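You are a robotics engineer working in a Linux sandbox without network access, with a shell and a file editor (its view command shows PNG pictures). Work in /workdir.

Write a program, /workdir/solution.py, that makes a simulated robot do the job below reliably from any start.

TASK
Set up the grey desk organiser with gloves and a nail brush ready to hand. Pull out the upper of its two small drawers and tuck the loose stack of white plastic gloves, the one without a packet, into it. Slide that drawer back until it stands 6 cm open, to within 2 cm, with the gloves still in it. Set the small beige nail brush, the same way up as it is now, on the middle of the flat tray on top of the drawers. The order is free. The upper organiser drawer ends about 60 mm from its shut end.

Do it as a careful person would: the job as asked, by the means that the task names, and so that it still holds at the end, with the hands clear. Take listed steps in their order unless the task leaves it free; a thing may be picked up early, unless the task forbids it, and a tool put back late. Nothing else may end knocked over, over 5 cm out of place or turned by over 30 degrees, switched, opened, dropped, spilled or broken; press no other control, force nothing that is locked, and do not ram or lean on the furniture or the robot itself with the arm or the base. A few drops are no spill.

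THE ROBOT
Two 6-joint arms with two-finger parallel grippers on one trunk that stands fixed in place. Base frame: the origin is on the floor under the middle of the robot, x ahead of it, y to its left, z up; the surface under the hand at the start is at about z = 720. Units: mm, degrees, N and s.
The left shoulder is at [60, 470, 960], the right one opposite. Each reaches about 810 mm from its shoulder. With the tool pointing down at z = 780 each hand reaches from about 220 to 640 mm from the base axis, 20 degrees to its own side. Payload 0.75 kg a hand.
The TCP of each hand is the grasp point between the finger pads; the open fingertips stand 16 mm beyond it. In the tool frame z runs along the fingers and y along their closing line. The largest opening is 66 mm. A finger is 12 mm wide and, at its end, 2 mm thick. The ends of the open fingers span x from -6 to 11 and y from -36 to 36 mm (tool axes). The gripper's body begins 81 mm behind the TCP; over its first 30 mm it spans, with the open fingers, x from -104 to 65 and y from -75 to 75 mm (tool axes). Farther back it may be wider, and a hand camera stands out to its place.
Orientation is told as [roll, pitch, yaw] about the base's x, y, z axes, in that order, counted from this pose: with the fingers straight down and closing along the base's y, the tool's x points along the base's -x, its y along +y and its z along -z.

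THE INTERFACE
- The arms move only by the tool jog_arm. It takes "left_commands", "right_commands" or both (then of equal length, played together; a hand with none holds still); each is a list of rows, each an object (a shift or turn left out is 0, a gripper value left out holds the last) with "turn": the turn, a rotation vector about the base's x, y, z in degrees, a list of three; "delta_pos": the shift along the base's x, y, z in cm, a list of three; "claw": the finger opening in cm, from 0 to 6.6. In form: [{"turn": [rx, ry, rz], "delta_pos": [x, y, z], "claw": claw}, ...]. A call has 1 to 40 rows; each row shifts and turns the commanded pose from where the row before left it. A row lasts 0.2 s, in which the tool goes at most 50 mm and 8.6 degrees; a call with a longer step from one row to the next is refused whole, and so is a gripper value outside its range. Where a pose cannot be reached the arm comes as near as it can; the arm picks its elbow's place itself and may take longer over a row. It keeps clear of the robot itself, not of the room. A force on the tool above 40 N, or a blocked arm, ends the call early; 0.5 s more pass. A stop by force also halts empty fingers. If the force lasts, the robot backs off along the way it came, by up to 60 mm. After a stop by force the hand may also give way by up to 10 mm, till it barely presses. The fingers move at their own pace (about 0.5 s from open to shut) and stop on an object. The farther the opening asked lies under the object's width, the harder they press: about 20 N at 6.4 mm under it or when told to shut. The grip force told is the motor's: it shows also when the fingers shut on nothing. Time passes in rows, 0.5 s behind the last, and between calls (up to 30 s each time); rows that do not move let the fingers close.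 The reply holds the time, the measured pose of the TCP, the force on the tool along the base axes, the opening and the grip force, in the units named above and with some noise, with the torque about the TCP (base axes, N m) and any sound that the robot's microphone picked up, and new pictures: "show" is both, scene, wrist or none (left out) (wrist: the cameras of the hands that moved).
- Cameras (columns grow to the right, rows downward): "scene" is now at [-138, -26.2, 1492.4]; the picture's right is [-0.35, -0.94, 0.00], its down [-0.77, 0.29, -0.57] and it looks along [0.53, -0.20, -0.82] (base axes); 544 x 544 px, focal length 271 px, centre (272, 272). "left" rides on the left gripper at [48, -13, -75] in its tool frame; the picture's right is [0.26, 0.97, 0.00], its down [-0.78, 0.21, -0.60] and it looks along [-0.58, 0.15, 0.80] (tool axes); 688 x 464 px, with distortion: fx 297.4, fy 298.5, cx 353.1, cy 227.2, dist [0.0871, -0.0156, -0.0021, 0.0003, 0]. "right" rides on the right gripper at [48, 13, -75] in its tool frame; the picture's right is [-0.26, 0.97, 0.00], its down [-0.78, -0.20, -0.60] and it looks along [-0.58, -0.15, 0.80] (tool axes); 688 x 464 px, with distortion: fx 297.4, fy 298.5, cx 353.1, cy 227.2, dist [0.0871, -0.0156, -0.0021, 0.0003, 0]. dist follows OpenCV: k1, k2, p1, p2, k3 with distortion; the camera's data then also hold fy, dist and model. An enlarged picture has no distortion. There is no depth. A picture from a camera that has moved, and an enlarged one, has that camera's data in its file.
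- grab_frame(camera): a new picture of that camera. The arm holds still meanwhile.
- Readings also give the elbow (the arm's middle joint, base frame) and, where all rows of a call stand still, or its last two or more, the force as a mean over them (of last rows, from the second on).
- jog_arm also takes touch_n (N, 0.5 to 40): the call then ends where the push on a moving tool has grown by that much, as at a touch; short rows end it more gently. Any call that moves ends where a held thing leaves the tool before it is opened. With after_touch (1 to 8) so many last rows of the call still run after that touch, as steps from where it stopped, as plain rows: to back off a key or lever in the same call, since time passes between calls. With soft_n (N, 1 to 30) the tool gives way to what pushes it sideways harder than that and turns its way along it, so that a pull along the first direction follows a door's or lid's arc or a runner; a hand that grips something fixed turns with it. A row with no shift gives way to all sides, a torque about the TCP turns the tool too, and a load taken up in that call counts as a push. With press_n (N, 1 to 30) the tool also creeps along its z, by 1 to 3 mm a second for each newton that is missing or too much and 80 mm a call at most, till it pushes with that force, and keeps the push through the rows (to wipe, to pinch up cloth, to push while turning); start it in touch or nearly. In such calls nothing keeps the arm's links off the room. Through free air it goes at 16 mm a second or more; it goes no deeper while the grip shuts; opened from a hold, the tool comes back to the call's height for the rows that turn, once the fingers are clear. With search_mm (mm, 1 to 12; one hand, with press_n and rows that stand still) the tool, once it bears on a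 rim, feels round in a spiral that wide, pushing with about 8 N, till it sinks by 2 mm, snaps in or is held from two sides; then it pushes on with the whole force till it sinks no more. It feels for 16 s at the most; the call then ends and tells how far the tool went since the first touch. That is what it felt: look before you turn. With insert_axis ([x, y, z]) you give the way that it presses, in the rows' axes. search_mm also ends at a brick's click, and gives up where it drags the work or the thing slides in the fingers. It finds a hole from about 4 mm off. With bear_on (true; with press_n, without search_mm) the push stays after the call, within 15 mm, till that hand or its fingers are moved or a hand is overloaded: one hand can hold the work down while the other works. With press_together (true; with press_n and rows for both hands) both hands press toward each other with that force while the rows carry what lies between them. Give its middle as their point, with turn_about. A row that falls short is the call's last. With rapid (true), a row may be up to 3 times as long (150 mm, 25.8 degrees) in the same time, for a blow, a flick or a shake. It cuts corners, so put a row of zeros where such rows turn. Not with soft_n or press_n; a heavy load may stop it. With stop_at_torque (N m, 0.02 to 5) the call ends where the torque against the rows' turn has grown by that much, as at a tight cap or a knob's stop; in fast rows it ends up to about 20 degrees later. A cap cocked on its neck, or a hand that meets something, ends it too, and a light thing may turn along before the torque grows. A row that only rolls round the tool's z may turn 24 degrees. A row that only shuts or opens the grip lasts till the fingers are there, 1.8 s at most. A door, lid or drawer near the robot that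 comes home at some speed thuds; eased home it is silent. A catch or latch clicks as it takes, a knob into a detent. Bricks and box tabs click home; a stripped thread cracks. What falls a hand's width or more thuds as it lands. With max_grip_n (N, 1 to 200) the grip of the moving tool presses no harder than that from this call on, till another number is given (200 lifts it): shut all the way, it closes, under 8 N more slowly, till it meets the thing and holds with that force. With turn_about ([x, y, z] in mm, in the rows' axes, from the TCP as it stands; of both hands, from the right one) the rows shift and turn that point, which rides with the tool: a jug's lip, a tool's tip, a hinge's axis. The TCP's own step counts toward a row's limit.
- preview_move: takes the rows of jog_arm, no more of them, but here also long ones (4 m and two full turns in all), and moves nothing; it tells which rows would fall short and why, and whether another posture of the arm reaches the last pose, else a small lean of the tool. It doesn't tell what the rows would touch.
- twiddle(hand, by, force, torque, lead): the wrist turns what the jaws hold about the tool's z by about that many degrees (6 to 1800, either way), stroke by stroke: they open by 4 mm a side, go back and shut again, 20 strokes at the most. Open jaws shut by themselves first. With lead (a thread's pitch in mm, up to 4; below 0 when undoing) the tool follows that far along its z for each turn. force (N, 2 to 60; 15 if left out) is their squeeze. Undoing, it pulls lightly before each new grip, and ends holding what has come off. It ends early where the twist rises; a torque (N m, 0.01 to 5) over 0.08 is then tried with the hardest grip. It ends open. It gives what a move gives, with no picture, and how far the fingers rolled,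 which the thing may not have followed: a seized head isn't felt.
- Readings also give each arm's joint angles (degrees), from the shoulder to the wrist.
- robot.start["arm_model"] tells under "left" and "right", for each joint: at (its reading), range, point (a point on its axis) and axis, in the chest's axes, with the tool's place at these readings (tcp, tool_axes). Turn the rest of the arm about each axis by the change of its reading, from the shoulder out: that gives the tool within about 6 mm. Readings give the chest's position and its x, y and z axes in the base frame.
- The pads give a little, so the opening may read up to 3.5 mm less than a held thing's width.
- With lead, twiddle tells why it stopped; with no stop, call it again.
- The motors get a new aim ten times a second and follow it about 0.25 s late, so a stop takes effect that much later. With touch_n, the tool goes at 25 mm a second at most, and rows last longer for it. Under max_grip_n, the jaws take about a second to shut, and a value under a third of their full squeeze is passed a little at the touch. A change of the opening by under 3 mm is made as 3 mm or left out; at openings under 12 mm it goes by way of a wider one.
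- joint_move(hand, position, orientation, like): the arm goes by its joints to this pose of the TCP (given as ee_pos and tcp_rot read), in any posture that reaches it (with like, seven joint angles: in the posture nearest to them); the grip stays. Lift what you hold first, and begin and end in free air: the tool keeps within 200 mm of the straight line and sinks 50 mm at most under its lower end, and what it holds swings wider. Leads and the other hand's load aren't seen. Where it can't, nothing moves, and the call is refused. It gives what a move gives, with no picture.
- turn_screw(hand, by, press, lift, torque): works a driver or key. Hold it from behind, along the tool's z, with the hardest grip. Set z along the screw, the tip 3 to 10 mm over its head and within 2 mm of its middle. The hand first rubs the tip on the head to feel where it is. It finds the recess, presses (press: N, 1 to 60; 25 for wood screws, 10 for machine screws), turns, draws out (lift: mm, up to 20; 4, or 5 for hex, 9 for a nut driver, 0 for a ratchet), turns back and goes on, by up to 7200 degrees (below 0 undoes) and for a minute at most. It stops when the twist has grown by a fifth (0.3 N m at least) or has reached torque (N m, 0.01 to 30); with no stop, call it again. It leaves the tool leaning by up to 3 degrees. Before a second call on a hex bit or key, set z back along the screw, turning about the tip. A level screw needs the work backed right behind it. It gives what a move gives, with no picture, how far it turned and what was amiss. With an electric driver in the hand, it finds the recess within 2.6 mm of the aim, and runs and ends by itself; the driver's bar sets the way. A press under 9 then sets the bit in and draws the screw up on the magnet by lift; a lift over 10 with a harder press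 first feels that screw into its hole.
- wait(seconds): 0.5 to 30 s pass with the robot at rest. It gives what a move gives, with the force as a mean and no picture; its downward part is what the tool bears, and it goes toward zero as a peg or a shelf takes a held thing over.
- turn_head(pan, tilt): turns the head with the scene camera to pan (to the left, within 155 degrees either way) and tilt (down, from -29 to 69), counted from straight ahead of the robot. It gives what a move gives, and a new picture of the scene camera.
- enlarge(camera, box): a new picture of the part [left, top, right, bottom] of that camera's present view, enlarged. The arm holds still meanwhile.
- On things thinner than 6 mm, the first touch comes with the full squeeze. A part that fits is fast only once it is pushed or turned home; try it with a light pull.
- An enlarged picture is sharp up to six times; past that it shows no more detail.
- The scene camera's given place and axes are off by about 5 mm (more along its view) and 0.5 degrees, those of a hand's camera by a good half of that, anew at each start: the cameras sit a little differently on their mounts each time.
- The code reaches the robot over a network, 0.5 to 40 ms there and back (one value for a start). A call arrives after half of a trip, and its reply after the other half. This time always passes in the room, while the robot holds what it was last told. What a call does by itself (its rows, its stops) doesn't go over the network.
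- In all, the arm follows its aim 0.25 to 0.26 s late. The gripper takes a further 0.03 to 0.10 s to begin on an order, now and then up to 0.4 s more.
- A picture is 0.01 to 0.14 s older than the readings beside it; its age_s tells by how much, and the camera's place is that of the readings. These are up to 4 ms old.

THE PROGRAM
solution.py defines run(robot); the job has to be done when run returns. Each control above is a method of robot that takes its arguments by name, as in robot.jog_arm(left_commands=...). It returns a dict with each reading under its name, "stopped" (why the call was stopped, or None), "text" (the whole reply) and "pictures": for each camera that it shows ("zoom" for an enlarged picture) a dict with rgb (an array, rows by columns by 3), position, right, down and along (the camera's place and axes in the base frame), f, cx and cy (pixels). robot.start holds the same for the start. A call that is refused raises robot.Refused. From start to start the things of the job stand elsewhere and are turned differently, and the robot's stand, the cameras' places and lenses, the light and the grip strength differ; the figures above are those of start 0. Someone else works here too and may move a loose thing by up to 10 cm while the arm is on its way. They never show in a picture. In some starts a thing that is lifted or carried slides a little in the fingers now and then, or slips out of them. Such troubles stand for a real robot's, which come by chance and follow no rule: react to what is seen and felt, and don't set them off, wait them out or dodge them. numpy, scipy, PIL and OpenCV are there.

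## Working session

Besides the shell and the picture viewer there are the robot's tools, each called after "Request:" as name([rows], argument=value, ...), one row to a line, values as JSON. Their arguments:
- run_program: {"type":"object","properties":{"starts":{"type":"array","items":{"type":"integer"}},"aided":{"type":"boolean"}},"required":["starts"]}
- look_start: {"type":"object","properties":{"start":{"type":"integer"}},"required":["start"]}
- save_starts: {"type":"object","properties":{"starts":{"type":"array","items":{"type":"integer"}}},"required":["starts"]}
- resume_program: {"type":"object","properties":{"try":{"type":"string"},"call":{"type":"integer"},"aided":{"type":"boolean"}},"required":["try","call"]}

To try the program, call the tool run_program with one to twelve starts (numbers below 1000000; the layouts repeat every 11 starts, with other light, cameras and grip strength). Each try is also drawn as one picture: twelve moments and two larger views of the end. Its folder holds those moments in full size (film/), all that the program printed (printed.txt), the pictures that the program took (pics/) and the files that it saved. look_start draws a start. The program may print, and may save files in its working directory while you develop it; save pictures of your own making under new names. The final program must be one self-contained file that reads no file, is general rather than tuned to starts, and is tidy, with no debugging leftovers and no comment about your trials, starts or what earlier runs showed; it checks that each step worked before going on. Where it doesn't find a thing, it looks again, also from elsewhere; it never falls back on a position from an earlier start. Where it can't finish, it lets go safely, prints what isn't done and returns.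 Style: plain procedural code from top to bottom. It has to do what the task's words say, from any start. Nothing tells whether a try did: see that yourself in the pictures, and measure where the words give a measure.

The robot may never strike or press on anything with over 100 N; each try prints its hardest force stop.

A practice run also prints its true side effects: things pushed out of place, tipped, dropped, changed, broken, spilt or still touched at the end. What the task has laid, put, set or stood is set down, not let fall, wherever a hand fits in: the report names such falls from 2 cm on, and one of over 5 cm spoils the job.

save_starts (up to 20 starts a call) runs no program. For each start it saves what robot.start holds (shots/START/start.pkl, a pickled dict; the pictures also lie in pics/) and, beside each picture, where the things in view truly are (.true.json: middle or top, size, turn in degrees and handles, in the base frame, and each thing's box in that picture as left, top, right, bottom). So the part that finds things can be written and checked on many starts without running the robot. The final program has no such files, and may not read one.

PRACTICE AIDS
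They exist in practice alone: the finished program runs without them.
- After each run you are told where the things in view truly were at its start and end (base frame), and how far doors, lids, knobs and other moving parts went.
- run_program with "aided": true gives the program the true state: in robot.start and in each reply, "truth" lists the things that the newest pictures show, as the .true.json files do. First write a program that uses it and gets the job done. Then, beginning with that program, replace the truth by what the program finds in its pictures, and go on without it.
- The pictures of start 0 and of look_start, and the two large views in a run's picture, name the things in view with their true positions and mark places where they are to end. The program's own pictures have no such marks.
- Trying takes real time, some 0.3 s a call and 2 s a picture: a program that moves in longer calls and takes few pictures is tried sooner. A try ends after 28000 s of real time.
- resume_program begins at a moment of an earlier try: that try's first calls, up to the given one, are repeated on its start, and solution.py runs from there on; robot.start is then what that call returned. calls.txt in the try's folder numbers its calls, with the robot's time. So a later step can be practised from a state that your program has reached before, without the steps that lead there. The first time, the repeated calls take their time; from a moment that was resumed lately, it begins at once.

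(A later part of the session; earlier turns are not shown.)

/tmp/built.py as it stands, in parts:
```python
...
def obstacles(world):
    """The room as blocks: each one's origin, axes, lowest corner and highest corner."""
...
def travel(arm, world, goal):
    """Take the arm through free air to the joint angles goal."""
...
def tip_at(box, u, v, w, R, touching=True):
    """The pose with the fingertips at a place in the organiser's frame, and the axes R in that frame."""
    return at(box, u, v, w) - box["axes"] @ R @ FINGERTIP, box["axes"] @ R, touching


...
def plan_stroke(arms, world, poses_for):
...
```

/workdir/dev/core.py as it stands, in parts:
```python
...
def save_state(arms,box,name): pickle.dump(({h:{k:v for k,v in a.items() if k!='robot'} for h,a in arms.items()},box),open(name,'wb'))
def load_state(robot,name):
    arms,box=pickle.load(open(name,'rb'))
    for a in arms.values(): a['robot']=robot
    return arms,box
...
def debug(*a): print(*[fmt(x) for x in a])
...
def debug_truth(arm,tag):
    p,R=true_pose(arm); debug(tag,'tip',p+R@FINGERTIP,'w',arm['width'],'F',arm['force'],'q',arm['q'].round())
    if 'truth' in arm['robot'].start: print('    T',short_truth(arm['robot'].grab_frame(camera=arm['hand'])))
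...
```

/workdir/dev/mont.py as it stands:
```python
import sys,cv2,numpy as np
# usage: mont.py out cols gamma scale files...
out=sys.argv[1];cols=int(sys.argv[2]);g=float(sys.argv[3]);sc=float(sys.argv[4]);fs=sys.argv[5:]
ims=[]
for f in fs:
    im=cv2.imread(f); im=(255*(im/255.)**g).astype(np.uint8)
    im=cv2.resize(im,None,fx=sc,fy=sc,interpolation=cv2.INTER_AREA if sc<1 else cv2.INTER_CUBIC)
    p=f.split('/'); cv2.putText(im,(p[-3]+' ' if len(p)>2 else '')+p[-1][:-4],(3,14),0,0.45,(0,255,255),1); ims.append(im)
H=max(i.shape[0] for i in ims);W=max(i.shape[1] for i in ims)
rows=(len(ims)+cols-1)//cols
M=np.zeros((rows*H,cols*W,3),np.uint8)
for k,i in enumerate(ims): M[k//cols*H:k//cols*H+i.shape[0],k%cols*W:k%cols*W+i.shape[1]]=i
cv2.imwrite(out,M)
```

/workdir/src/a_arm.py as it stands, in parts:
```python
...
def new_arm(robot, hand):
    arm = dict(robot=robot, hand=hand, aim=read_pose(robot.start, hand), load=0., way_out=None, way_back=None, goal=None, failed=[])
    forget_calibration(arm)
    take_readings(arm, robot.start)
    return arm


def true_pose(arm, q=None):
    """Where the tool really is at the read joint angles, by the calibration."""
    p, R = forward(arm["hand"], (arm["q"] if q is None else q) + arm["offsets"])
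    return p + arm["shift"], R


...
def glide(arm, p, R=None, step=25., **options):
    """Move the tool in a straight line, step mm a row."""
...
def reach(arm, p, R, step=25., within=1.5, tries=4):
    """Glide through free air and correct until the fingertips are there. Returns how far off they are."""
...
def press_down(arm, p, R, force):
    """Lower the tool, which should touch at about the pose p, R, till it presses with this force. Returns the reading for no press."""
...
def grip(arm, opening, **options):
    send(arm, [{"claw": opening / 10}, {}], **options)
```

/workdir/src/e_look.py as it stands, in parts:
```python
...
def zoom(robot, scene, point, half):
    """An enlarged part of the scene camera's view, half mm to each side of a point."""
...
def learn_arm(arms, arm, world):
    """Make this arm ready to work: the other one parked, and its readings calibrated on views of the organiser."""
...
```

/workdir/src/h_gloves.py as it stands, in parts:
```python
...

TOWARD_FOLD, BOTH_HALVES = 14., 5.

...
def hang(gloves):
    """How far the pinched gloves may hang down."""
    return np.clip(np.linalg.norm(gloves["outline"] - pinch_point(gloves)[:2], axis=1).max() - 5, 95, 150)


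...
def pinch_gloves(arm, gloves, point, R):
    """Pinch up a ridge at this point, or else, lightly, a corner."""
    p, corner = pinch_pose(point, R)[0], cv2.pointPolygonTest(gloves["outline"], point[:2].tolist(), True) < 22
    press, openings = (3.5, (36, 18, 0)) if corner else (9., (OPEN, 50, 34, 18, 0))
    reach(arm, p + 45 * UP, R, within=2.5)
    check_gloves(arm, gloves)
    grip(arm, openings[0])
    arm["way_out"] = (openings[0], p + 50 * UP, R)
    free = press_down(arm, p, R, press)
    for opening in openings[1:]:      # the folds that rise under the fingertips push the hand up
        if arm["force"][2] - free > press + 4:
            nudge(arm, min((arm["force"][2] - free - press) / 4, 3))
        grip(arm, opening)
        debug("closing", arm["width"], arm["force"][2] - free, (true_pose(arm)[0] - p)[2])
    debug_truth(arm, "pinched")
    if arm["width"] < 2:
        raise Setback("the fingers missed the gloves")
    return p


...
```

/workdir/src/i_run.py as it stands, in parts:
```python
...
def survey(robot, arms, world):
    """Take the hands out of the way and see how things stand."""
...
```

Request:
run_program(starts=[1034,1036,1038,1039,1045,1047,1049,1050,1056,1058,1060,1061], aided=true)

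```text
start 1034: the program ran to its end; ended at 81 s after 56 calls; force stops 0; side effects: none; picture: runs/048_start1034/film.png
truly, at the start (base frame, mm): upper organiser drawer middle [545.0, -163.0, 789.0], slid to 0.0 (shut 0.0, open 145.0); loose stack of plastic gloves middle [279.0, -293.0, 723.0], its own corners [[222.0, -226.0, 722.0], [219.0, -359.0, 723.0], [359.0, -349.0, 723.0], [339.0, -218.0, 722.0]], 100% lying open; nail brush middle [415.0, 83.0, 737.0], turned 172.0 degrees; top tray of the organiser top [550.0, -163.0, 826.0], turned -90.0 degrees; lower organiser drawer middle [545.0, -163.0, 739.0], slid to 0.0 (shut 0.0, open 145.0); desk organiser middle [550.0, -251.0, 776.0], turned -90.0 degrees; pen middle [538.0, -615.0, 725.0], turned -84.0 degrees
truly, at the end (base frame, mm): upper organiser drawer middle [545.0, -163.0, 789.0], slid to 0.0 (shut 0.0, open 145.0); loose stack of plastic gloves middle [282.0, -294.0, 728.0], its own corners [[244.0, -331.0, 721.0], [221.0, -339.0, 723.0], [358.0, -330.0, 722.0], [356.0, -298.0, 722.0]], 92% lying open; nail brush middle [415.0, 83.0, 737.0], turned 172.0 degrees; desk organiser middle [550.0, -251.0, 776.0], turned -90.0 degrees; lower organiser drawer middle [545.0, -163.0, 739.0], slid to 0.0 (shut 0.0, open 145.0)
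truly, parts that move: upper organiser drawer slides from 0 (shut) to 145 (open) mm: 0 at the start, 0 to 0 on the way, 0 at the end; lower organiser drawer slides from 0 (shut) to 145 (open) mm: 0 at the start, 0 to 0 on the way, 0 at the end

start 1036: the program ran to its end; ended at 76 s after 51 calls; force stops 0; side effects: none; picture: runs/048_start1036/film.png
truly, at the start (base frame, mm): upper organiser drawer middle [595.0, -122.0, 789.0], slid to 0.0 (shut 0.0, open 145.0); loose stack of plastic gloves middle [329.0, -293.0, 723.0], its own corners [[272.0, -226.0, 722.0], [269.0, -359.0, 723.0], [409.0, -349.0, 723.0], [389.0, -218.0, 722.0]], 100% lying open; nail brush middle [327.0, -42.0, 737.0], turned 59.0 degrees; top tray of the organiser top [600.0, -122.0, 826.0], turned -90.0 degrees; lower organiser drawer middle [595.0, -122.0, 739.0], slid to 0.0 (shut 0.0, open 145.0); desk organiser middle [600.0, -210.0, 776.0], turned -90.0 degrees
truly, at the end (base frame, mm): loose stack of plastic gloves middle [332.0, -315.0, 728.0], its own corners [[293.0, -385.0, 722.0], [266.0, -340.0, 731.0], [403.0, -331.0, 731.0], [406.0, -356.0, 722.0]], 94% lying open; nail brush middle [327.0, -42.0, 737.0], turned 59.0 degrees; desk organiser middle [600.0, -210.0, 776.0], turned -90.0 degrees; lower organiser drawer middle [595.0, -122.0, 739.0], slid to 0.0 (shut 0.0, open 145.0); pen middle [588.0, -615.0, 725.0], turned -84.0 degrees; pen middle [618.0, -610.0, 725.0], turned -94.0 degrees
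truly, parts that move: upper organiser drawer slides from 0 (shut) to 145 (open) mm: 0 at the start, 0 to 0 on the way, 0 at the end; lower organiser drawer slides from 0 (shut) to 145 (open) mm: 0 at the start, 0 to 0 on the way, 0 at the end

start 1038: the program ran to its end; ended at 73 s after 50 calls; force stops 0; side effects: none; picture: runs/048_start1038/film.png
truly, at the start (base frame, mm): upper organiser drawer middle [545.0, -211.0, 789.0], slid to 0.0 (shut 0.0, open 145.0); loose stack of plastic gloves middle [279.0, -393.0, 723.0], its own corners [[222.0, -326.0, 722.0], [220.0, -459.0, 723.0], [359.0, -449.0, 723.0], [339.0, -318.0, 722.0]], 100% lying open; nail brush middle [474.0, -49.0, 737.0], turned 95.0 degrees; top tray of the organiser top [550.0, -211.0, 826.0], turned -90.0 degrees; desk organiser middle [550.0, -299.0, 776.0], turned -90.0 degrees; lower organiser drawer middle [545.0, -211.0, 739.0], slid to 0.0 (shut 0.0, open 145.0)
truly, at the end (base frame, mm): loose stack of plastic gloves middle [279.0, -404.0, 727.0], its own corners [[233.0, -478.0, 722.0], [218.0, -429.0, 730.0], [356.0, -418.0, 725.0], [349.0, -467.0, 722.0]], 100% lying open; nail brush middle [474.0, -49.0, 737.0], turned 95.0 degrees; desk organiser middle [550.0, -299.0, 776.0], turned -90.0 degrees; pen middle [538.0, -715.0, 725.0], turned -84.0 degrees
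truly, parts that move: upper organiser drawer slides from 0 (shut) to 145 (open) mm: 0 at the start, 0 to 0 on the way, 0 at the end; lower organiser drawer slides from 0 (shut) to 145 (open) mm: 0 at the start, 0 to 0 on the way, 0 at the end

start 1039: the program ran to its end; ended at 78 s after 53 calls; force stops 0; side effects: none; picture: runs/048_start1039/film.png
truly, at the start (base frame, mm): upper organiser drawer middle [595.0, -189.0, 789.0], slid to 0.0 (shut 0.0, open 145.0); loose stack of plastic gloves middle [329.0, -393.0, 723.0], its own corners [[272.0, -326.0, 722.0], [269.0, -459.0, 723.0], [409.0, -449.0, 723.0], [389.0, -318.0, 722.0]], 100% lying open; upper drawer top [596.0, -189.0, 778.0], turned -90.0 degrees; nail brush middle [456.0, 75.0, 737.0], turned -81.0 degrees; top tray of the organiser top [600.0, -189.0, 826.0], turned -90.0 degrees; lower organiser drawer middle [595.0, -189.0, 739.0], slid to 0.0 (shut 0.0, open 145.0)
truly, at the end (base frame, mm): upper organiser drawer middle [595.0, -189.0, 789.0], slid to 0.0 (shut 0.0, open 145.0); loose stack of plastic gloves middle [332.0, -425.0, 728.0], its own corners [[278.0, -495.0, 722.0], [269.0, -435.0, 726.0], [405.0, -441.0, 725.0], [395.0, -495.0, 722.0]], 100% lying open; nail brush middle [456.0, 75.0, 737.0], turned -81.0 degrees; top tray of the organiser top [600.0, -189.0, 826.0], turned -90.0 degrees; desk organiser middle [600.0, -277.0, 776.0], turned -90.0 degrees; lower organiser drawer middle [595.0, -189.0, 739.0], slid to 0.0 (shut 0.0, open 145.0); pen middle [588.0, -715.0, 725.0], turned -84.0 degrees; pen middle [618.0, -710.0, 725.0], turned -94.0 degrees
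truly, parts that move: upper organiser drawer slides from 0 (shut) to 145 (open) mm: 0 at the start, 0 to 0 on the way, 0 at the end; lower organiser drawer slides from 0 (shut) to 145 (open) mm: 0 at the start, 0 to 0 on the way, 0 at the end

start 1045: the program ran to its end; ended at 75 s after 52 calls; force stops 0; side effects: none; picture: runs/048_start1045/film.png
truly, at the start (base frame, mm): upper organiser drawer middle [545.0, -163.0, 789.0], slid to 0.0 (shut 0.0, open 145.0); loose stack of plastic gloves middle [279.0, -293.0, 723.0], its own corners [[222.0, -226.0, 722.0], [219.0, -359.0, 723.0], [359.0, -349.0, 723.0], [339.0, -218.0, 722.0]], 100% lying open; nail brush middle [415.0, 83.0, 737.0], turned 172.0 degrees; top tray of the organiser top [550.0, -163.0, 826.0], turned -90.0 degrees; lower organiser drawer middle [545.0, -163.0, 739.0], slid to 0.0 (shut 0.0, open 145.0); desk organiser middle [550.0, -251.0, 776.0], turned -90.0 degrees
truly, at the end (base frame, mm): upper organiser drawer middle [545.0, -163.0, 789.0], slid to 0.0 (shut 0.0, open 145.0); loose stack of plastic gloves middle [284.0, -324.0, 728.0], its own corners [[249.0, -380.0, 722.0], [236.0, -376.0, 736.0], [361.0, -328.0, 736.0], [358.0, -337.0, 722.0]], 81% lying open; nail brush middle [415.0, 83.0, 737.0], turned 172.0 degrees; desk organiser middle [550.0, -251.0, 776.0], turned -90.0 degrees; lower organiser drawer middle [545.0, -163.0, 739.0], slid to 0.0 (shut 0.0, open 145.0)
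truly, parts that move: upper organiser drawer slides from 0 (shut) to 145 (open) mm: 0 at the start, 0 to 0 on the way, 0 at the end; lower organiser drawer slides from 0 (shut) to 145 (open) mm: 0 at the start, 0 to 0 on the way, 0 at the end

start 1047: the program ran to its end; ended at 77 s after 54 calls; force stops 0; side effects: none; picture: runs/048_start1047/film.png
truly, at the start (base frame, mm): upper organiser drawer middle [595.0, -122.0, 789.0], slid to 0.0 (shut 0.0, open 145.0); loose stack of plastic gloves middle [329.0, -293.0, 723.0], its own corners [[272.0, -226.0, 722.0], [269.0, -359.0, 723.0], [409.0, -349.0, 723.0], [389.0, -218.0, 722.0]], 100% lying open; nail brush middle [327.0, -42.0, 737.0], turned 59.0 degrees; top tray of the organiser top [600.0, -122.0, 826.0], turned -90.0 degrees; lower organiser drawer middle [595.0, -122.0, 739.0], slid to 0.0 (shut 0.0, open 145.0); desk organiser middle [600.0, -210.0, 776.0], turned -90.0 degrees
truly, at the end (base frame, mm): loose stack of plastic gloves middle [332.0, -320.0, 726.0], its own corners [[291.0, -398.0, 722.0], [273.0, -350.0, 730.0], [408.0, -325.0, 725.0], [406.0, -377.0, 722.0]], 100% lying open; nail brush middle [327.0, -42.0, 737.0], turned 59.0 degrees; desk organiser middle [600.0, -210.0, 776.0], turned -90.0 degrees; pen middle [588.0, -615.0, 725.0], turned -84.0 degrees; pen middle [618.0, -610.0, 725.0], turned -94.0 degrees
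truly, parts that move: upper organiser drawer slides from 0 (shut) to 145 (open) mm: 0 at the start, 0 to 0 on the way, 0 at the end; lower organiser drawer slides from 0 (shut) to 145 (open) mm: 0 at the start, 0 to 0 on the way, 0 at the end

start 1049: the program ran to its end; ended at 78 s after 53 calls; force stops 0; side effects: none; picture: runs/048_start1049/film.png
truly, at the start (base frame, mm): upper organiser drawer middle [545.0, -211.0, 789.0], slid to 0.0 (shut 0.0, open 145.0); loose stack of plastic gloves middle [279.0, -393.0, 723.0], its own corners [[222.0, -326.0, 722.0], [220.0, -459.0, 723.0], [359.0, -449.0, 723.0], [339.0, -318.0, 722.0]], 100% lying open; nail brush middle [474.0, -49.0, 737.0], turned 95.0 degrees; top tray of the organiser top [550.0, -211.0, 826.0], turned -90.0 degrees; lower organiser drawer middle [545.0, -211.0, 739.0], slid to 0.0 (shut 0.0, open 145.0); packet of large gloves middle [461.0, 292.0, 723.0], its own corners [[347.0, 200.0, 721.0], [463.0, 205.0, 720.0], [463.0, 380.0, 720.0], [349.0, 384.0, 726.0]], 75% lying open; desk organiser middle [550.0, -299.0, 776.0], turned -90.0 degrees
truly, at the end (base frame, mm): upper organiser drawer middle [545.0, -211.0, 789.0], slid to 0.0 (shut 0.0, open 145.0); loose stack of plastic gloves middle [282.0, -415.0, 729.0], its own corners [[229.0, -405.0, 724.0], [219.0, -442.0, 730.0], [354.0, -447.0, 727.0], [345.0, -411.0, 722.0]], 82% lying open; nail brush middle [474.0, -49.0, 737.0], turned 95.0 degrees; desk organiser middle [550.0, -299.0, 776.0], turned -90.0 degrees; lower organiser drawer middle [545.0, -211.0, 739.0], slid to 0.0 (shut 0.0, open 145.0); pen middle [538.0, -715.0, 725.0], turned -84.0 degrees
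truly, parts that move: upper organiser drawer slides from 0 (shut) to 145 (open) mm: 0 at the start, 0 to 0 on the way, 0 at the end; lower organiser drawer slides from 0 (shut) to 145 (open) mm: 0 at the start, 0 to 0 on the way, 0 at the end

start 1050: the program ran to its end; ended at 76 s after 52 calls; force stops 0; side effects: none; picture: runs/048_start1050/film.png
truly, at the start (base frame, mm): upper organiser drawer middle [595.0, -189.0, 789.0], slid to 0.0 (shut 0.0, open 145.0); loose stack of plastic gloves middle [329.0, -393.0, 723.0], its own corners [[272.0, -326.0, 722.0], [270.0, -459.0, 723.0], [409.0, -449.0, 723.0], [389.0, -318.0, 722.0]], 100% lying open; nail brush middle [456.0, 75.0, 737.0], turned -81.0 degrees; top tray of the organiser top [600.0, -189.0, 826.0], turned -90.0 degrees
truly, at the end (base frame, mm): loose stack of plastic gloves middle [336.0, -438.0, 729.0], its own corners [[314.0, -434.0, 722.0], [272.0, -469.0, 732.0], [410.0, -453.0, 724.0], [406.0, -490.0, 722.0]], 86% lying open; nail brush middle [456.0, 75.0, 737.0], turned -81.0 degrees; desk organiser middle [600.0, -277.0, 776.0], turned -90.0 degrees; pen middle [588.0, -715.0, 725.0], turned -84.0 degrees; pen middle [618.0, -710.0, 725.0], turned -94.0 degrees
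truly, parts that move: upper organiser drawer slides from 0 (shut) to 145 (open) mm: 0 at the start, 0 to 0 on the way, 0 at the end; lower organiser drawer slides from 0 (shut) to 145 (open) mm: 0 at the start, 0 to 0 on the way, 0 at the end

start 1056: the program ran to its end; ended at 74 s after 52 calls; force stops 0; side effects: none; picture: runs/048_start1056/film.png
truly, at the start (base frame, mm): upper organiser drawer middle [545.0, -163.0, 789.0], slid to 0.0 (shut 0.0, open 145.0); loose stack of plastic gloves middle [279.0, -293.0, 723.0], its own corners [[222.0, -226.0, 722.0], [219.0, -359.0, 723.0], [359.0, -349.0, 723.0], [339.0, -218.0, 722.0]], 100% lying open; nail brush middle [415.0, 83.0, 737.0], turned 172.0 degrees; top tray of the organiser top [550.0, -163.0, 826.0], turned -90.0 degrees; desk organiser middle [550.0, -251.0, 776.0], turned -90.0 degrees; lower organiser drawer middle [545.0, -163.0, 739.0], slid to 0.0 (shut 0.0, open 145.0)
truly, at the end (base frame, mm): upper organiser drawer middle [545.0, -163.0, 789.0], slid to 0.0 (shut 0.0, open 145.0); loose stack of plastic gloves middle [281.0, -286.0, 731.0], its own corners [[251.0, -349.0, 722.0], [229.0, -330.0, 724.0], [351.0, -279.0, 731.0], [289.0, -270.0, 722.0]], 75% lying open; nail brush middle [415.0, 83.0, 737.0], turned 172.0 degrees; desk organiser middle [550.0, -251.0, 776.0], turned -90.0 degrees; lower organiser drawer middle [545.0, -163.0, 739.0], slid to 0.0 (shut 0.0, open 145.0)
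truly, parts that move: upper organiser drawer slides from 0 (shut) to 145 (open) mm: 0 at the start, 0 to 0 on the way, 0 at the end; lower organiser drawer slides from 0 (shut) to 145 (open) mm: 0 at the start, 0 to 0 on the way, 0 at the end

start 1058: the program ran to its end; ended at 75 s after 52 calls; force stops 0; side effects: none; picture: runs/048_start1058/film.png
truly, at the start (base frame, mm): upper organiser drawer middle [595.0, -122.0, 789.0], slid to 0.0 (shut 0.0, open 145.0); loose stack of plastic gloves middle [329.0, -293.0, 723.0], its own corners [[272.0, -226.0, 722.0], [269.0, -359.0, 723.0], [409.0, -349.0, 723.0], [389.0, -218.0, 722.0]], 100% lying open; nail brush middle [327.0, -42.0, 737.0], turned 59.0 degrees; top tray of the organiser top [600.0, -122.0, 826.0], turned -90.0 degrees; desk organiser middle [600.0, -210.0, 776.0], turned -90.0 degrees; lower organiser drawer middle [595.0, -122.0, 739.0], slid to 0.0 (shut 0.0, open 145.0)
truly, at the end (base frame, mm): loose stack of plastic gloves middle [330.0, -325.0, 729.0], its own corners [[284.0, -379.0, 722.0], [277.0, -368.0, 726.0], [410.0, -333.0, 722.0], [399.0, -363.0, 722.0]], 88% lying open; nail brush middle [327.0, -42.0, 737.0], turned 59.0 degrees; desk organiser middle [600.0, -210.0, 776.0], turned -90.0 degrees; lower organiser drawer middle [595.0, -122.0, 739.0], slid to 0.0 (shut 0.0, open 145.0); pen middle [588.0, -615.0, 725.0], turned -84.0 degrees; pen middle [618.0, -610.0, 725.0], turned -94.0 degrees
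truly, parts that move: upper organiser drawer slides from 0 (shut) to 145 (open) mm: 0 at the start, 0 to 0 on the way, 0 at the end; lower organiser drawer slides from 0 (shut) to 145 (open) mm: 0 at the start, 0 to 0 on the way, 0 at the end

start 1060: the program ran to its end; ended at 75 s after 51 calls; force stops 0; side effects: none; picture: runs/048_start1060/film.png
truly, at the start (base frame, mm): upper organiser drawer middle [545.0, -211.0, 789.0], slid to 0.0 (shut 0.0, open 145.0); loose stack of plastic gloves middle [279.0, -393.0, 723.0], its own corners [[222.0, -326.0, 722.0], [220.0, -459.0, 723.0], [359.0, -449.0, 723.0], [339.0, -318.0, 722.0]], 100% lying open; nail brush middle [474.0, -49.0, 737.0], turned 95.0 degrees; top tray of the organiser top [550.0, -211.0, 826.0], turned -90.0 degrees; packet of large gloves middle [461.0, 292.0, 723.0], its own corners [[347.0, 200.0, 721.0], [463.0, 205.0, 720.0], [463.0, 380.0, 720.0], [349.0, 384.0, 726.0]], 75% lying open; desk organiser middle [550.0, -299.0, 776.0], turned -90.0 degrees; lower organiser drawer middle [545.0, -211.0, 739.0], slid to 0.0 (shut 0.0, open 145.0)
truly, at the end (base frame, mm): loose stack of plastic gloves middle [284.0, -431.0, 726.0], its own corners [[240.0, -521.0, 724.0], [223.0, -448.0, 730.0], [359.0, -432.0, 728.0], [357.0, -508.0, 722.0]], 100% lying open; desk organiser middle [550.0, -299.0, 776.0], turned -90.0 degrees; pen middle [538.0, -715.0, 725.0], turned -84.0 degrees
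truly, parts that move: upper organiser drawer slides from 0 (shut) to 145 (open) mm: 0 at the start, 0 to 0 on the way, 0 at the end; lower organiser drawer slides from 0 (shut) to 145 (open) mm: 0 at the start, 0 to 0 on the way, 0 at the end

start 1061: the program ran to its end; ended at 76 s after 52 calls; force stops 0; side effects: none; picture: runs/048_start1061/film.png
truly, at the start (base frame, mm): upper organiser drawer middle [595.0, -189.0, 789.0], slid to 0.0 (shut 0.0, open 145.0); loose stack of plastic gloves middle [329.0, -393.0, 723.0], its own corners [[272.0, -326.0, 722.0], [269.0, -459.0, 723.0], [409.0, -449.0, 723.0], [389.0, -318.0, 722.0]], 100% lying open; nail brush middle [456.0, 75.0, 737.0], turned -81.0 degrees; top tray of the organiser top [600.0, -189.0, 826.0], turned -90.0 degrees; lower organiser drawer middle [595.0, -189.0, 739.0], slid to 0.0 (shut 0.0, open 145.0)
truly, at the end (base frame, mm): upper organiser drawer middle [595.0, -189.0, 789.0], slid to 0.0 (shut 0.0, open 145.0); loose stack of plastic gloves middle [333.0, -423.0, 726.0], its own corners [[293.0, -501.0, 722.0], [271.0, -446.0, 725.0], [410.0, -431.0, 725.0], [408.0, -482.0, 723.0]], 100% lying open; nail brush middle [456.0, 75.0, 737.0], turned -81.0 degrees; desk organiser middle [600.0, -277.0, 776.0], turned -90.0 degrees; lower organiser drawer middle [595.0, -189.0, 739.0], slid to 0.0 (shut 0.0, open 145.0); pen middle [588.0, -715.0, 725.0], turned -84.0 degrees; pen middle [618.0, -710.0, 725.0], turned -94.0 degrees
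truly, parts that move: upper organiser drawer slides from 0 (shut) to 145 (open) mm: 0 at the start, 0 to 0 on the way, 0 at the end; lower organiser drawer slides from 0 (shut) to 145 (open) mm: 0 at the start, 0 to 0 on the way, 0 at the end
```

```bash
cd /workdir && grep -h "^RES\|Error\|Setback\|stopped" runs/048*/out.txt | cut -c1-220
```

```text
RES 0 {'tf': 22, 'F': 14, 'ops': [66, 0], 'n': 1} right 12 0 F [11] w 8.6 8.2 8.2 top 748.0 hang 73 dist [89. 64. 76. 97.]
RES 0 {'tf': 22, 'F': 14, 'ops': [66, 0], 'n': 1} right 12 180 F [14] w 7.8 7.4 7.4 top 753.0 hang 92 dist [100.  63.  74. 104.]
RES 0 {'tf': 22, 'F': 14, 'ops': [66, 0], 'n': 1} right 12 180 F [15] w 8.0 7.9 7.9 top 748.0 hang 85 dist [104.  69.  67. 101.]
RES 0 {'tf': 22, 'F': 14, 'ops': [66, 0], 'n': 1} right 12 180 F [16] w 9.0 7.7 7.7 top 746.0 hang 103 dist [103.  58.  86. 118.]
RES 0 {'tf': 22, 'F': 14, 'ops': [66, 0], 'n': 1} right 12 0 F [11] w 6.0 6.0 6.0 top 757.0 hang 77 dist [89. 74. 80. 94.]
RES 0 {'tf': 22, 'F': 14, 'ops': [66, 0], 'n': 1} right 12 180 F [11] w 8.0 7.8 7.7 top 751.0 hang 112 dist [129.  78.  56. 118.]
RES 0 {'tf': 22, 'F': 14, 'ops': [66, 40, 0], 'n': 1} right 12 180 F [14, 14] w 7.9 5.0 5.0 top 746.0 hang 96 dist [106.  60.  80. 115.]
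RES 0 {'tf': 22, 'F': 14, 'ops': [66, 40, 0], 'n': 1} right 12 180 F [12, 12] w 7.1 5.3 5.3 top 745.0 hang 96 dist [108.  65.  79. 115.]
RES 0 {'tf': 22, 'F': 9, 'ops': [66, 0], 'n': 1} right 12 0 F [9] w 6.6 6.4 6.4 top 763.0 hang 93 dist [102.  66.  69. 103.]
RES 0 {'tf': 22, 'F': 9, 'ops': [66, 0], 'n': 1} right 12 180 F [10] w 8.4 8.4 8.4 top 753.0 hang 85 dist [106.  70.  66. 100.]
RES 0 {'tf': 22, 'F': 9, 'ops': [66, 0], 'n': 1} right 12 180 F [11] w 10.7 10.3 10.3 top 740.0 hang 112 dist [123.  79.  74. 119.]
RES 0 {'tf': 22, 'F': 9, 'ops': [66, 0], 'n': 1} right 12 180 F [9] w 9.2 9.2 9.2 top 738.0 hang 107 dist [114.  56.  85. 126.]
```

```bash
cd /workdir && python - <<'EOF'
import re
s=open('src/h_gloves.py').read()
s=s.replace("TOWARD_FOLD, BOTH_HALVES = 14., 5.","TOWARD_FOLD, BOTH_HALVES = 22., 5.")
s=s.replace(".max() - 5, 95, 150)",".max() + 15, 125, 160)")
s=s.replace("(9., (OPEN, 50, 34, 18, 0))","(11., (OPEN, 0))")
open('src/h_gloves.py','w').write(s)
EOF
grep -n "DRAWER_FLOOR\|DRAWER_HALF\|DRAWER_RIM" src/b_see.py | head -8; sed -n '/^def organiser_model/,/^def cast/p' src/b_see.py | head -50
cat > solution.py <<'EOF'
import sys; sys.path.insert(0,'/workdir/dev')
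import core
from core import *
def run(robot):
    arms = {hand: new_arm(robot, hand) for hand in HANDS}
    world = dict(fresh=False, scene=dict(pan=0), box=None, opening=141., missed_lips=0, brush=None, gloves=None, thin_pinches=0, empty=[], lifted=False, tucked=False, stray=None, pokes=0)
    survey(robot,arms,world); learn_arm(arms,arms['right'],world); survey(robot,arms,world)
    save_state(arms,world,'/workdir/dev/draped162.pkl')
EOF
```

```text
155:DRAWER_FLOOR, DRAWER_RIM, DRAWER_HALF = 58., 100.8, 46.5
167:             (f, f + 2, -48.5, 48.5, 56, DRAWER_RIM), (f, f + 176, -48.5, 48.5, 56, DRAWER_FLOOR),
168:             (f, f + 176, -48.5, -DRAWER_HALF, 56, DRAWER_RIM), (f, f + 176, DRAWER_HALF, 48.5, 56, DRAWER_RIM),
203:    light[(np.abs(v) < 46.1) & (u < 1) & (np.abs(w - DRAWER_FLOOR) < 1) & top] = .7
def organiser_model(opening):
    """The organiser as convex blocks: their face normals, face offsets and edges."""
    f = -opening
    boxes = [(0, 184, -55, -52, 0, 113), (0, 184, 52, 55, 0, 113), (181, 184, -231, 55, 0, 113), (0, 184, -231, 55, 0, 3),
             (0, 184, -53, 53, 104, 106), (0, 3, -53, 53, 105, 113), (1, 184, -53, 53, 53.5, 56.2), (1, 184, -53, 53, 2, 5.2),
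             (0, 3, -230, -54, 0, 43.5), (51, 54, -229, -54, 0, 54.5), (107.3, 110.3, -229, -54, 0, 83.3),
             (1, 51, -115.3, -112.3, 0, 41), (1, 51, -173.9, -170.9, 0, 41),
             (0, 176, -48.5, 48.5, 5, 49.8), (-LIP_DEPTH, 1, -48.5, 48.5, 48, 50.6),
             (f, f + 2, -48.5, 48.5, 56, DRAWER_RIM), (f, f + 176, -48.5, 48.5, 56, DRAWER_FLOOR),
             (f, f + 176, -48.5, -DRAWER_HALF, 56, DRAWER_RIM), (f, f + 176, DRAWER_HALF, 48.5, 56, DRAWER_RIM),
             (f - LIP_DEPTH, f + 1, -48.5, 48.5, 99, 101.6)]
    sloped = [(0, 17, -231, -228, 0, 45, 54.5), (17, 184, -231, -228, 0, 54.5, 113)]
    u0, u1, v0, v1, w0, front_top, back_top = np.array([b + b[-1:] for b in boxes] + sloped, float).T
    slope = (back_top - front_top) / (u1 - u0)
    normals = np.tile(np.array([(-1, 0, 0), (1, 0, 0), (0, -1, 0), (0, 1, 0), (0, 0, -1), (0, 0, 1.)]), (len(u0), 1, 1))
    normals[:, 5, 0] = -slope
    corners = np.stack([np.c_[u, v, w] for u, top in ((u0, front_top), (u1, back_top)) for v in (v0, v1) for w in (w0, top)], 1)
    pairs = [(i, i | bit) for i in range(8) for bit in (1, 2, 4) if not i & bit]
    return normals, np.c_[-u0, u1, -v0, v1, -w0, front_top - slope * u0], corners[:, pairs].reshape(-1, 2, 3)


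def cast(model, C, D):
```

Request:
resume_program(try="043_start162", call=138, aided=true)

```text
start 162: the program ran to its end; ended at 248 s after 30 calls; force stops 0; side effects: none; picture: runs/049_start162/film.png
truly, at the start (base frame, mm): upper organiser drawer middle [545.0, -139.0, 789.0], slid to 0.0 (shut 0.0, open 145.0); loose stack of plastic gloves middle [279.0, -343.0, 723.0], its own corners [[222.0, -276.0, 722.0], [219.0, -409.0, 723.0], [359.0, -399.0, 723.0], [339.0, -268.0, 722.0]], 100% lying open; upper drawer top [546.0, -139.0, 778.0], turned -90.0 degrees; nail brush middle [275.0, -73.0, 737.0], turned -4.0 degrees; top tray of the organiser top [550.0, -139.0, 826.0], turned -90.0 degrees; desk organiser middle [550.0, -227.0, 776.0], turned -90.0 degrees; packet of large gloves middle [461.0, 342.0, 723.0], its own corners [[348.0, 249.0, 721.0], [463.0, 255.0, 720.0], [463.0, 430.0, 720.0], [349.0, 434.0, 726.0]], 75% lying open; lower organiser drawer middle [545.0, -139.0, 739.0], slid to 0.0 (shut 0.0, open 145.0)
truly, at the end (base frame, mm): upper organiser drawer middle [406.0, -139.0, 789.0], slid to 141.0 (shut 0.0, open 145.0); loose stack of plastic gloves middle [395.0, -177.0, 791.0], its own corners [[442.0, -196.0, 739.0], [451.0, -183.0, 787.0], [323.0, -158.0, 798.0], [325.0, -194.0, 739.0]], 57% lying open; upper drawer top [407.0, -139.0, 778.0], turned -90.0 degrees; nail brush middle [554.0, -140.0, 843.0], turned 180.0 degrees; top tray of the organiser top [552.0, -140.0, 826.0], turned -90.0 degrees
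truly, parts that move: upper organiser drawer slides from 0 (shut) to 145 (open) mm: 0 at the start, 0 to 141 on the way, 141 at the end; lower organiser drawer slides from 0 (shut) to 145 (open) mm: 0 at the start, 0 to 0.4 on the way, 0.4 at the end
WORLD [465.5,-141.4,720.] 0.26 op 142.00 brush ([95.6,-0.9,106.] 179.39 0 0.95) gloves None False
    t 209.5 upper(141.00) nail ([554,-140,843] 180.00 0) loose([395,-177,791] 828.00 [442,-196,739,451,-183,787,323,-158,798,325,-194,739])
fit 1 0.61 [2.5,-6.,0.3] [1.7,-0.1,-0.6]
calibrated right [0.3] [-0.1,-0.,-0.,1.2,-0.8,0.2] [4.9,-2.7,-0.3] [5.,1.1,-2.9]
fit 2 0.78 [1.2,-6.8,-1.2] [0.64,0.86,0.84]
calibrated right [0.69,0.77] [0.3,-0.1,0.1,2.1,-1.,-0.3] [7.6,-9.8,-0.5] [4.9,1.2,-3.]
fit 3 0.86 [0.4,0.4,-1.2] [-0.01,0.05,-0.31]
calibrated right [0.53,0.94,0.32] [0.2,-0.,0.2,1.9,-1.3,-0.1] [7.2,-9.4,0.1] [5.,1.,-3.1]
fit 4 0.77 [0.9,-1.1,0.4] [0.41,0.32,0.17]
calibrated right [0.5,1.,0.4,0.5] [0.3,0.,0.2,1.9,-1.2,-0.] [7.9,-9.8,0.4] [5.,1.1,-3.2]
fit 5 0.86 [1.9,-2.7,2.7] [0.13,0.41,-0.]
calibrated right [0.7,0.6,0.9,0.5,1.4] [0.5,-0.1,0.4,2.,-1.3,0.2] [9.5,-11.1,0.8] [5.,1.,-3.2]
WORLD [466.,-141.2,720.] 0.17 op 142.00 brush ([95.,-0.9,106.] 179.35 0 0.95) gloves None False
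    t 248.4 upper(141.00) nail ([554,-140,843] 180.00 0) loose([395,-177,791] 828.00 [442,-196,739,451,-183,787,323,-158,798,325,-194,739])
```

```bash
cd /workdir && F=$(ls runs/049_start162/pics/*right.png | tail -5); python dev/mont.py /tmp/m.png 2 0.7 0.9 $(echo $F | cut -d' ' -f1,3,4,5); tail -2 runs/049_start162/calls.txt
```

```text
167 246.8 s enlarge
168 248.4 s wait
```

View /tmp/m.png

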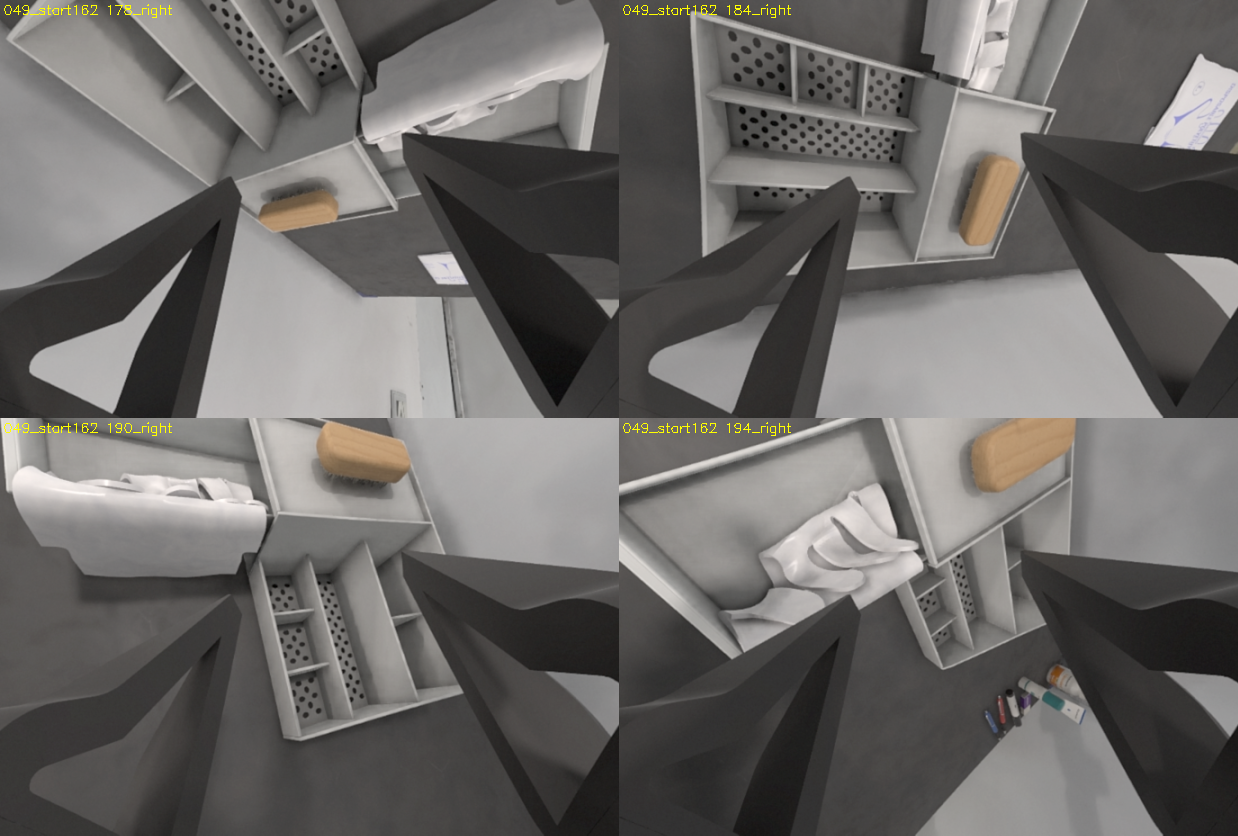

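```bash
cd /workdir && cat > solution.py <<'EOF'
import sys; sys.path.insert(0,'/workdir/dev')
import core
from core import *
def run(robot):
    arms,world=load_state(robot,'/workdir/dev/draped162.pkl')
    core.work_room=lambda world: obstacles(dict(world,opening=0.))
    for k in range(3):
        box=world['box']
        def poses(R): return [tip_at(box,-70,v,w,R) for v,w in ((-30,170),(-30,64),(30,64),(30,90),(30,170))]
        cost, arm, q, (over, beside, end, clear, above) = plan_stroke(arms, world, poses)
        debug(cost,arm['hand'],over[1][:,2],over[1][:,0])
        grip(arm,0); travel(arm,world,q); reach(arm,*over[:2],within=3)
        reach(arm,beside[0]+45*UP,beside[1],10,within=2)
        free=press_down(arm,*beside[:2],3.5)
        low=(true_pose(arm)[0]-beside[0])[2]-1.5
        debug_truth(arm,'down')
        glide(arm,end[0]+min(low,0)*UP,end[1],4); debug_truth(arm,'end'); print(arm['force'][2]-free)
        glide(arm,*above[:2],8); debug_truth(arm,'up')
        zoom(robot,world['scene'],at(box,-60,0,80),130)
    survey(robot,arms,world)
EOF
```

```text
(no output)
```

Request:
resume_program(try="049_start162", call=168, aided=true)

```text
start 162: the program ran to its end; ended at 320 s after 65 calls; force stops 0; side effects: none; picture: runs/050_start162/film.png
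truly, at the start (base frame, mm): upper organiser drawer middle [545.0, -139.0, 789.0], slid to 0.0 (shut 0.0, open 145.0); loose stack of plastic gloves middle [279.0, -343.0, 723.0], its own corners [[222.0, -276.0, 722.0], [219.0, -409.0, 723.0], [359.0, -399.0, 723.0], [339.0, -268.0, 722.0]], 100% lying open; upper drawer top [546.0, -139.0, 778.0], turned -90.0 degrees; nail brush middle [275.0, -73.0, 737.0], turned -4.0 degrees; top tray of the organiser top [550.0, -139.0, 826.0], turned -90.0 degrees; desk organiser middle [550.0, -227.0, 776.0], turned -90.0 degrees; packet of large gloves middle [461.0, 342.0, 723.0], its own corners [[348.0, 249.0, 721.0], [463.0, 255.0, 720.0], [463.0, 430.0, 720.0], [349.0, 434.0, 726.0]], 75% lying open; lower organiser drawer middle [545.0, -139.0, 739.0], slid to 0.0 (shut 0.0, open 145.0)
truly, at the end (base frame, mm): upper organiser drawer middle [404.0, -131.0, 789.0], slid to 143.5 (shut 0.0, open 145.0); loose stack of plastic gloves middle [398.0, -119.0, 793.0], its own corners [[438.0, -177.0, 792.0], [458.0, -99.0, 782.0], [323.0, -85.0, 790.0], [340.0, -174.0, 824.0]], 87% lying open; upper drawer top [405.0, -131.0, 778.0], turned -92.0 degrees; nail brush middle [556.0, -139.0, 843.0], turned 178.0 degrees; top tray of the organiser top [552.0, -137.0, 826.0], turned -92.0 degrees
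truly, parts that move: upper organiser drawer slides from 0 (shut) to 145 (open) mm: 0 at the start, 0 to 143.9 on the way, 143.5 at the end; lower organiser drawer slides from 0 (shut) to 145 (open) mm: 0 at the start, 0 to 0.6 on the way, 0.6 at the end
.,81.,-2.,60.,47.]
    T desk ([552,-227,776] -90.00) upper(141.40) nail ([554,-140,843] 180.00 0) loose([395,-153,795] 825.00 [440,-203,761,449,-148,783,322,-126,804,323,-200,762])
-1.5
up tip [395.3,-110.7,891.7] w 0.00 F [-0.9,-2.,-8.9] q [48.,32.,73.,-2.,76.,48.]
    T desk ([552,-227,776] -90.00) upper(141.50) nail ([554,-140,843] 180.00 0) loose([396,-154,795] 825.00 [440,-197,757,452,-150,783,322,-130,800,324,-196,758])
0.00 right [0.,0.,-1.] [-1.,-0.,0.]
press 4.07 1.80
press 3.49 1.30
press 2.47 -0.10
press 1.16 0.80
press 0.35 1.90
press -0.34 3.10
press -0.63 3.20
pressed -1.53 3.50
down tip [395.6,-168.6,782.4] w 0.00 F [-0.5,2.1,9.5] q [43.,33.,94.,-2.,53.,43.]
    T desk ([551,-228,777] -90.00) upper(142.10) nail ([553,-140,844] 180.00 1) loose([395,-160,794] 827.00 [444,-212,779,452,-153,783,321,-135,788,330,-208,768])
end tip [397.3,-113.1,783.2] w 0.00 F [-11.1,-16.,4.5] q [47.,40.,81.,-2.,60.,48.]
    T desk ([550,-226,776] -91.00) upper(142.50) nail ([555,-139,843] 179.00 0) loose([396,-131,797] 824.00 [444,-206,815,456,-104,783,322,-97,789,327,-207,810])
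-1.5
up tip [394.6,-110.1,889.8] w 0.00 F [-1.4,-1.8,-9.1] q [48.,31.,74.,-2.,75.,48.]
    T desk ([550,-226,776] -91.00) upper(143.90) nail ([555,-139,843] 179.00 0) loose([395,-133,793] 841.00 [441,-180,837,457,-106,782,321,-95,786,325,-178,839])
0.00 right [0.,0.,-1.] [-1.,-0.,0.]
press 3.64 -0.70
press 2.95 -0.20
press 2.06 -0.10
press 0.37 -0.10
press -0.14 0.60
press -0.33 1.20
press -0.63 2.00
pressed -0.91 3.80
down tip [398.1,-168.6,783.] w 0.00 F [-5.,-3.3,9.3] q [43.,33.,94.,-2.,53.,43.]
    T desk ([550,-227,776] -91.00) upper(142.70) nail ([555,-140,843] 179.00 0) loose([396,-135,790] 825.00 [437,-170,821,459,-108,782,321,-96,783,334,-155,825])
end tip [398.5,-114.1,783.] w 0.00 F [-12.6,-16.6,4.2] q [47.,40.,81.,-2.,60.,48.]
    T desk ([549,-225,776] -92.00) upper(142.70) nail ([556,-139,843] 178.00 0) loose([397,-110,795] 822.00 [426,-171,803,458,-96,782,323,-89,794,329,-115,819])
-1.2999999999999998
up tip [394.7,-110.4,890.6] w 0.00 F [-0.7,-2.5,-8.] q [48.,31.,74.,-2.,76.,48.]
    T desk ([549,-225,776] -92.00) upper(143.50) nail ([556,-139,843] 178.00 0) loose([398,-119,793] 824.00 [438,-177,792,458,-99,782,323,-85,790,340,-174,824])
WORLD [465.8,-134.6,720.] -2.18 op 145.00 brush ([96.9,-0.9,106.] 177.64 0 0.95) gloves None False
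    t 320.1 upper(143.50) nail ([556,-139,843] 178.00 0) loose([398,-119,793] 824.00 [438,-177,792,458,-99,782,323,-85,790,340,-174,824])
```

```bash
cd /workdir && python dev/mont.py /tmp/m.png 4 0.7 0.55 $(ls runs/050_start162/pics/*zoom.png | head -4)
```

```text
(no output)
```

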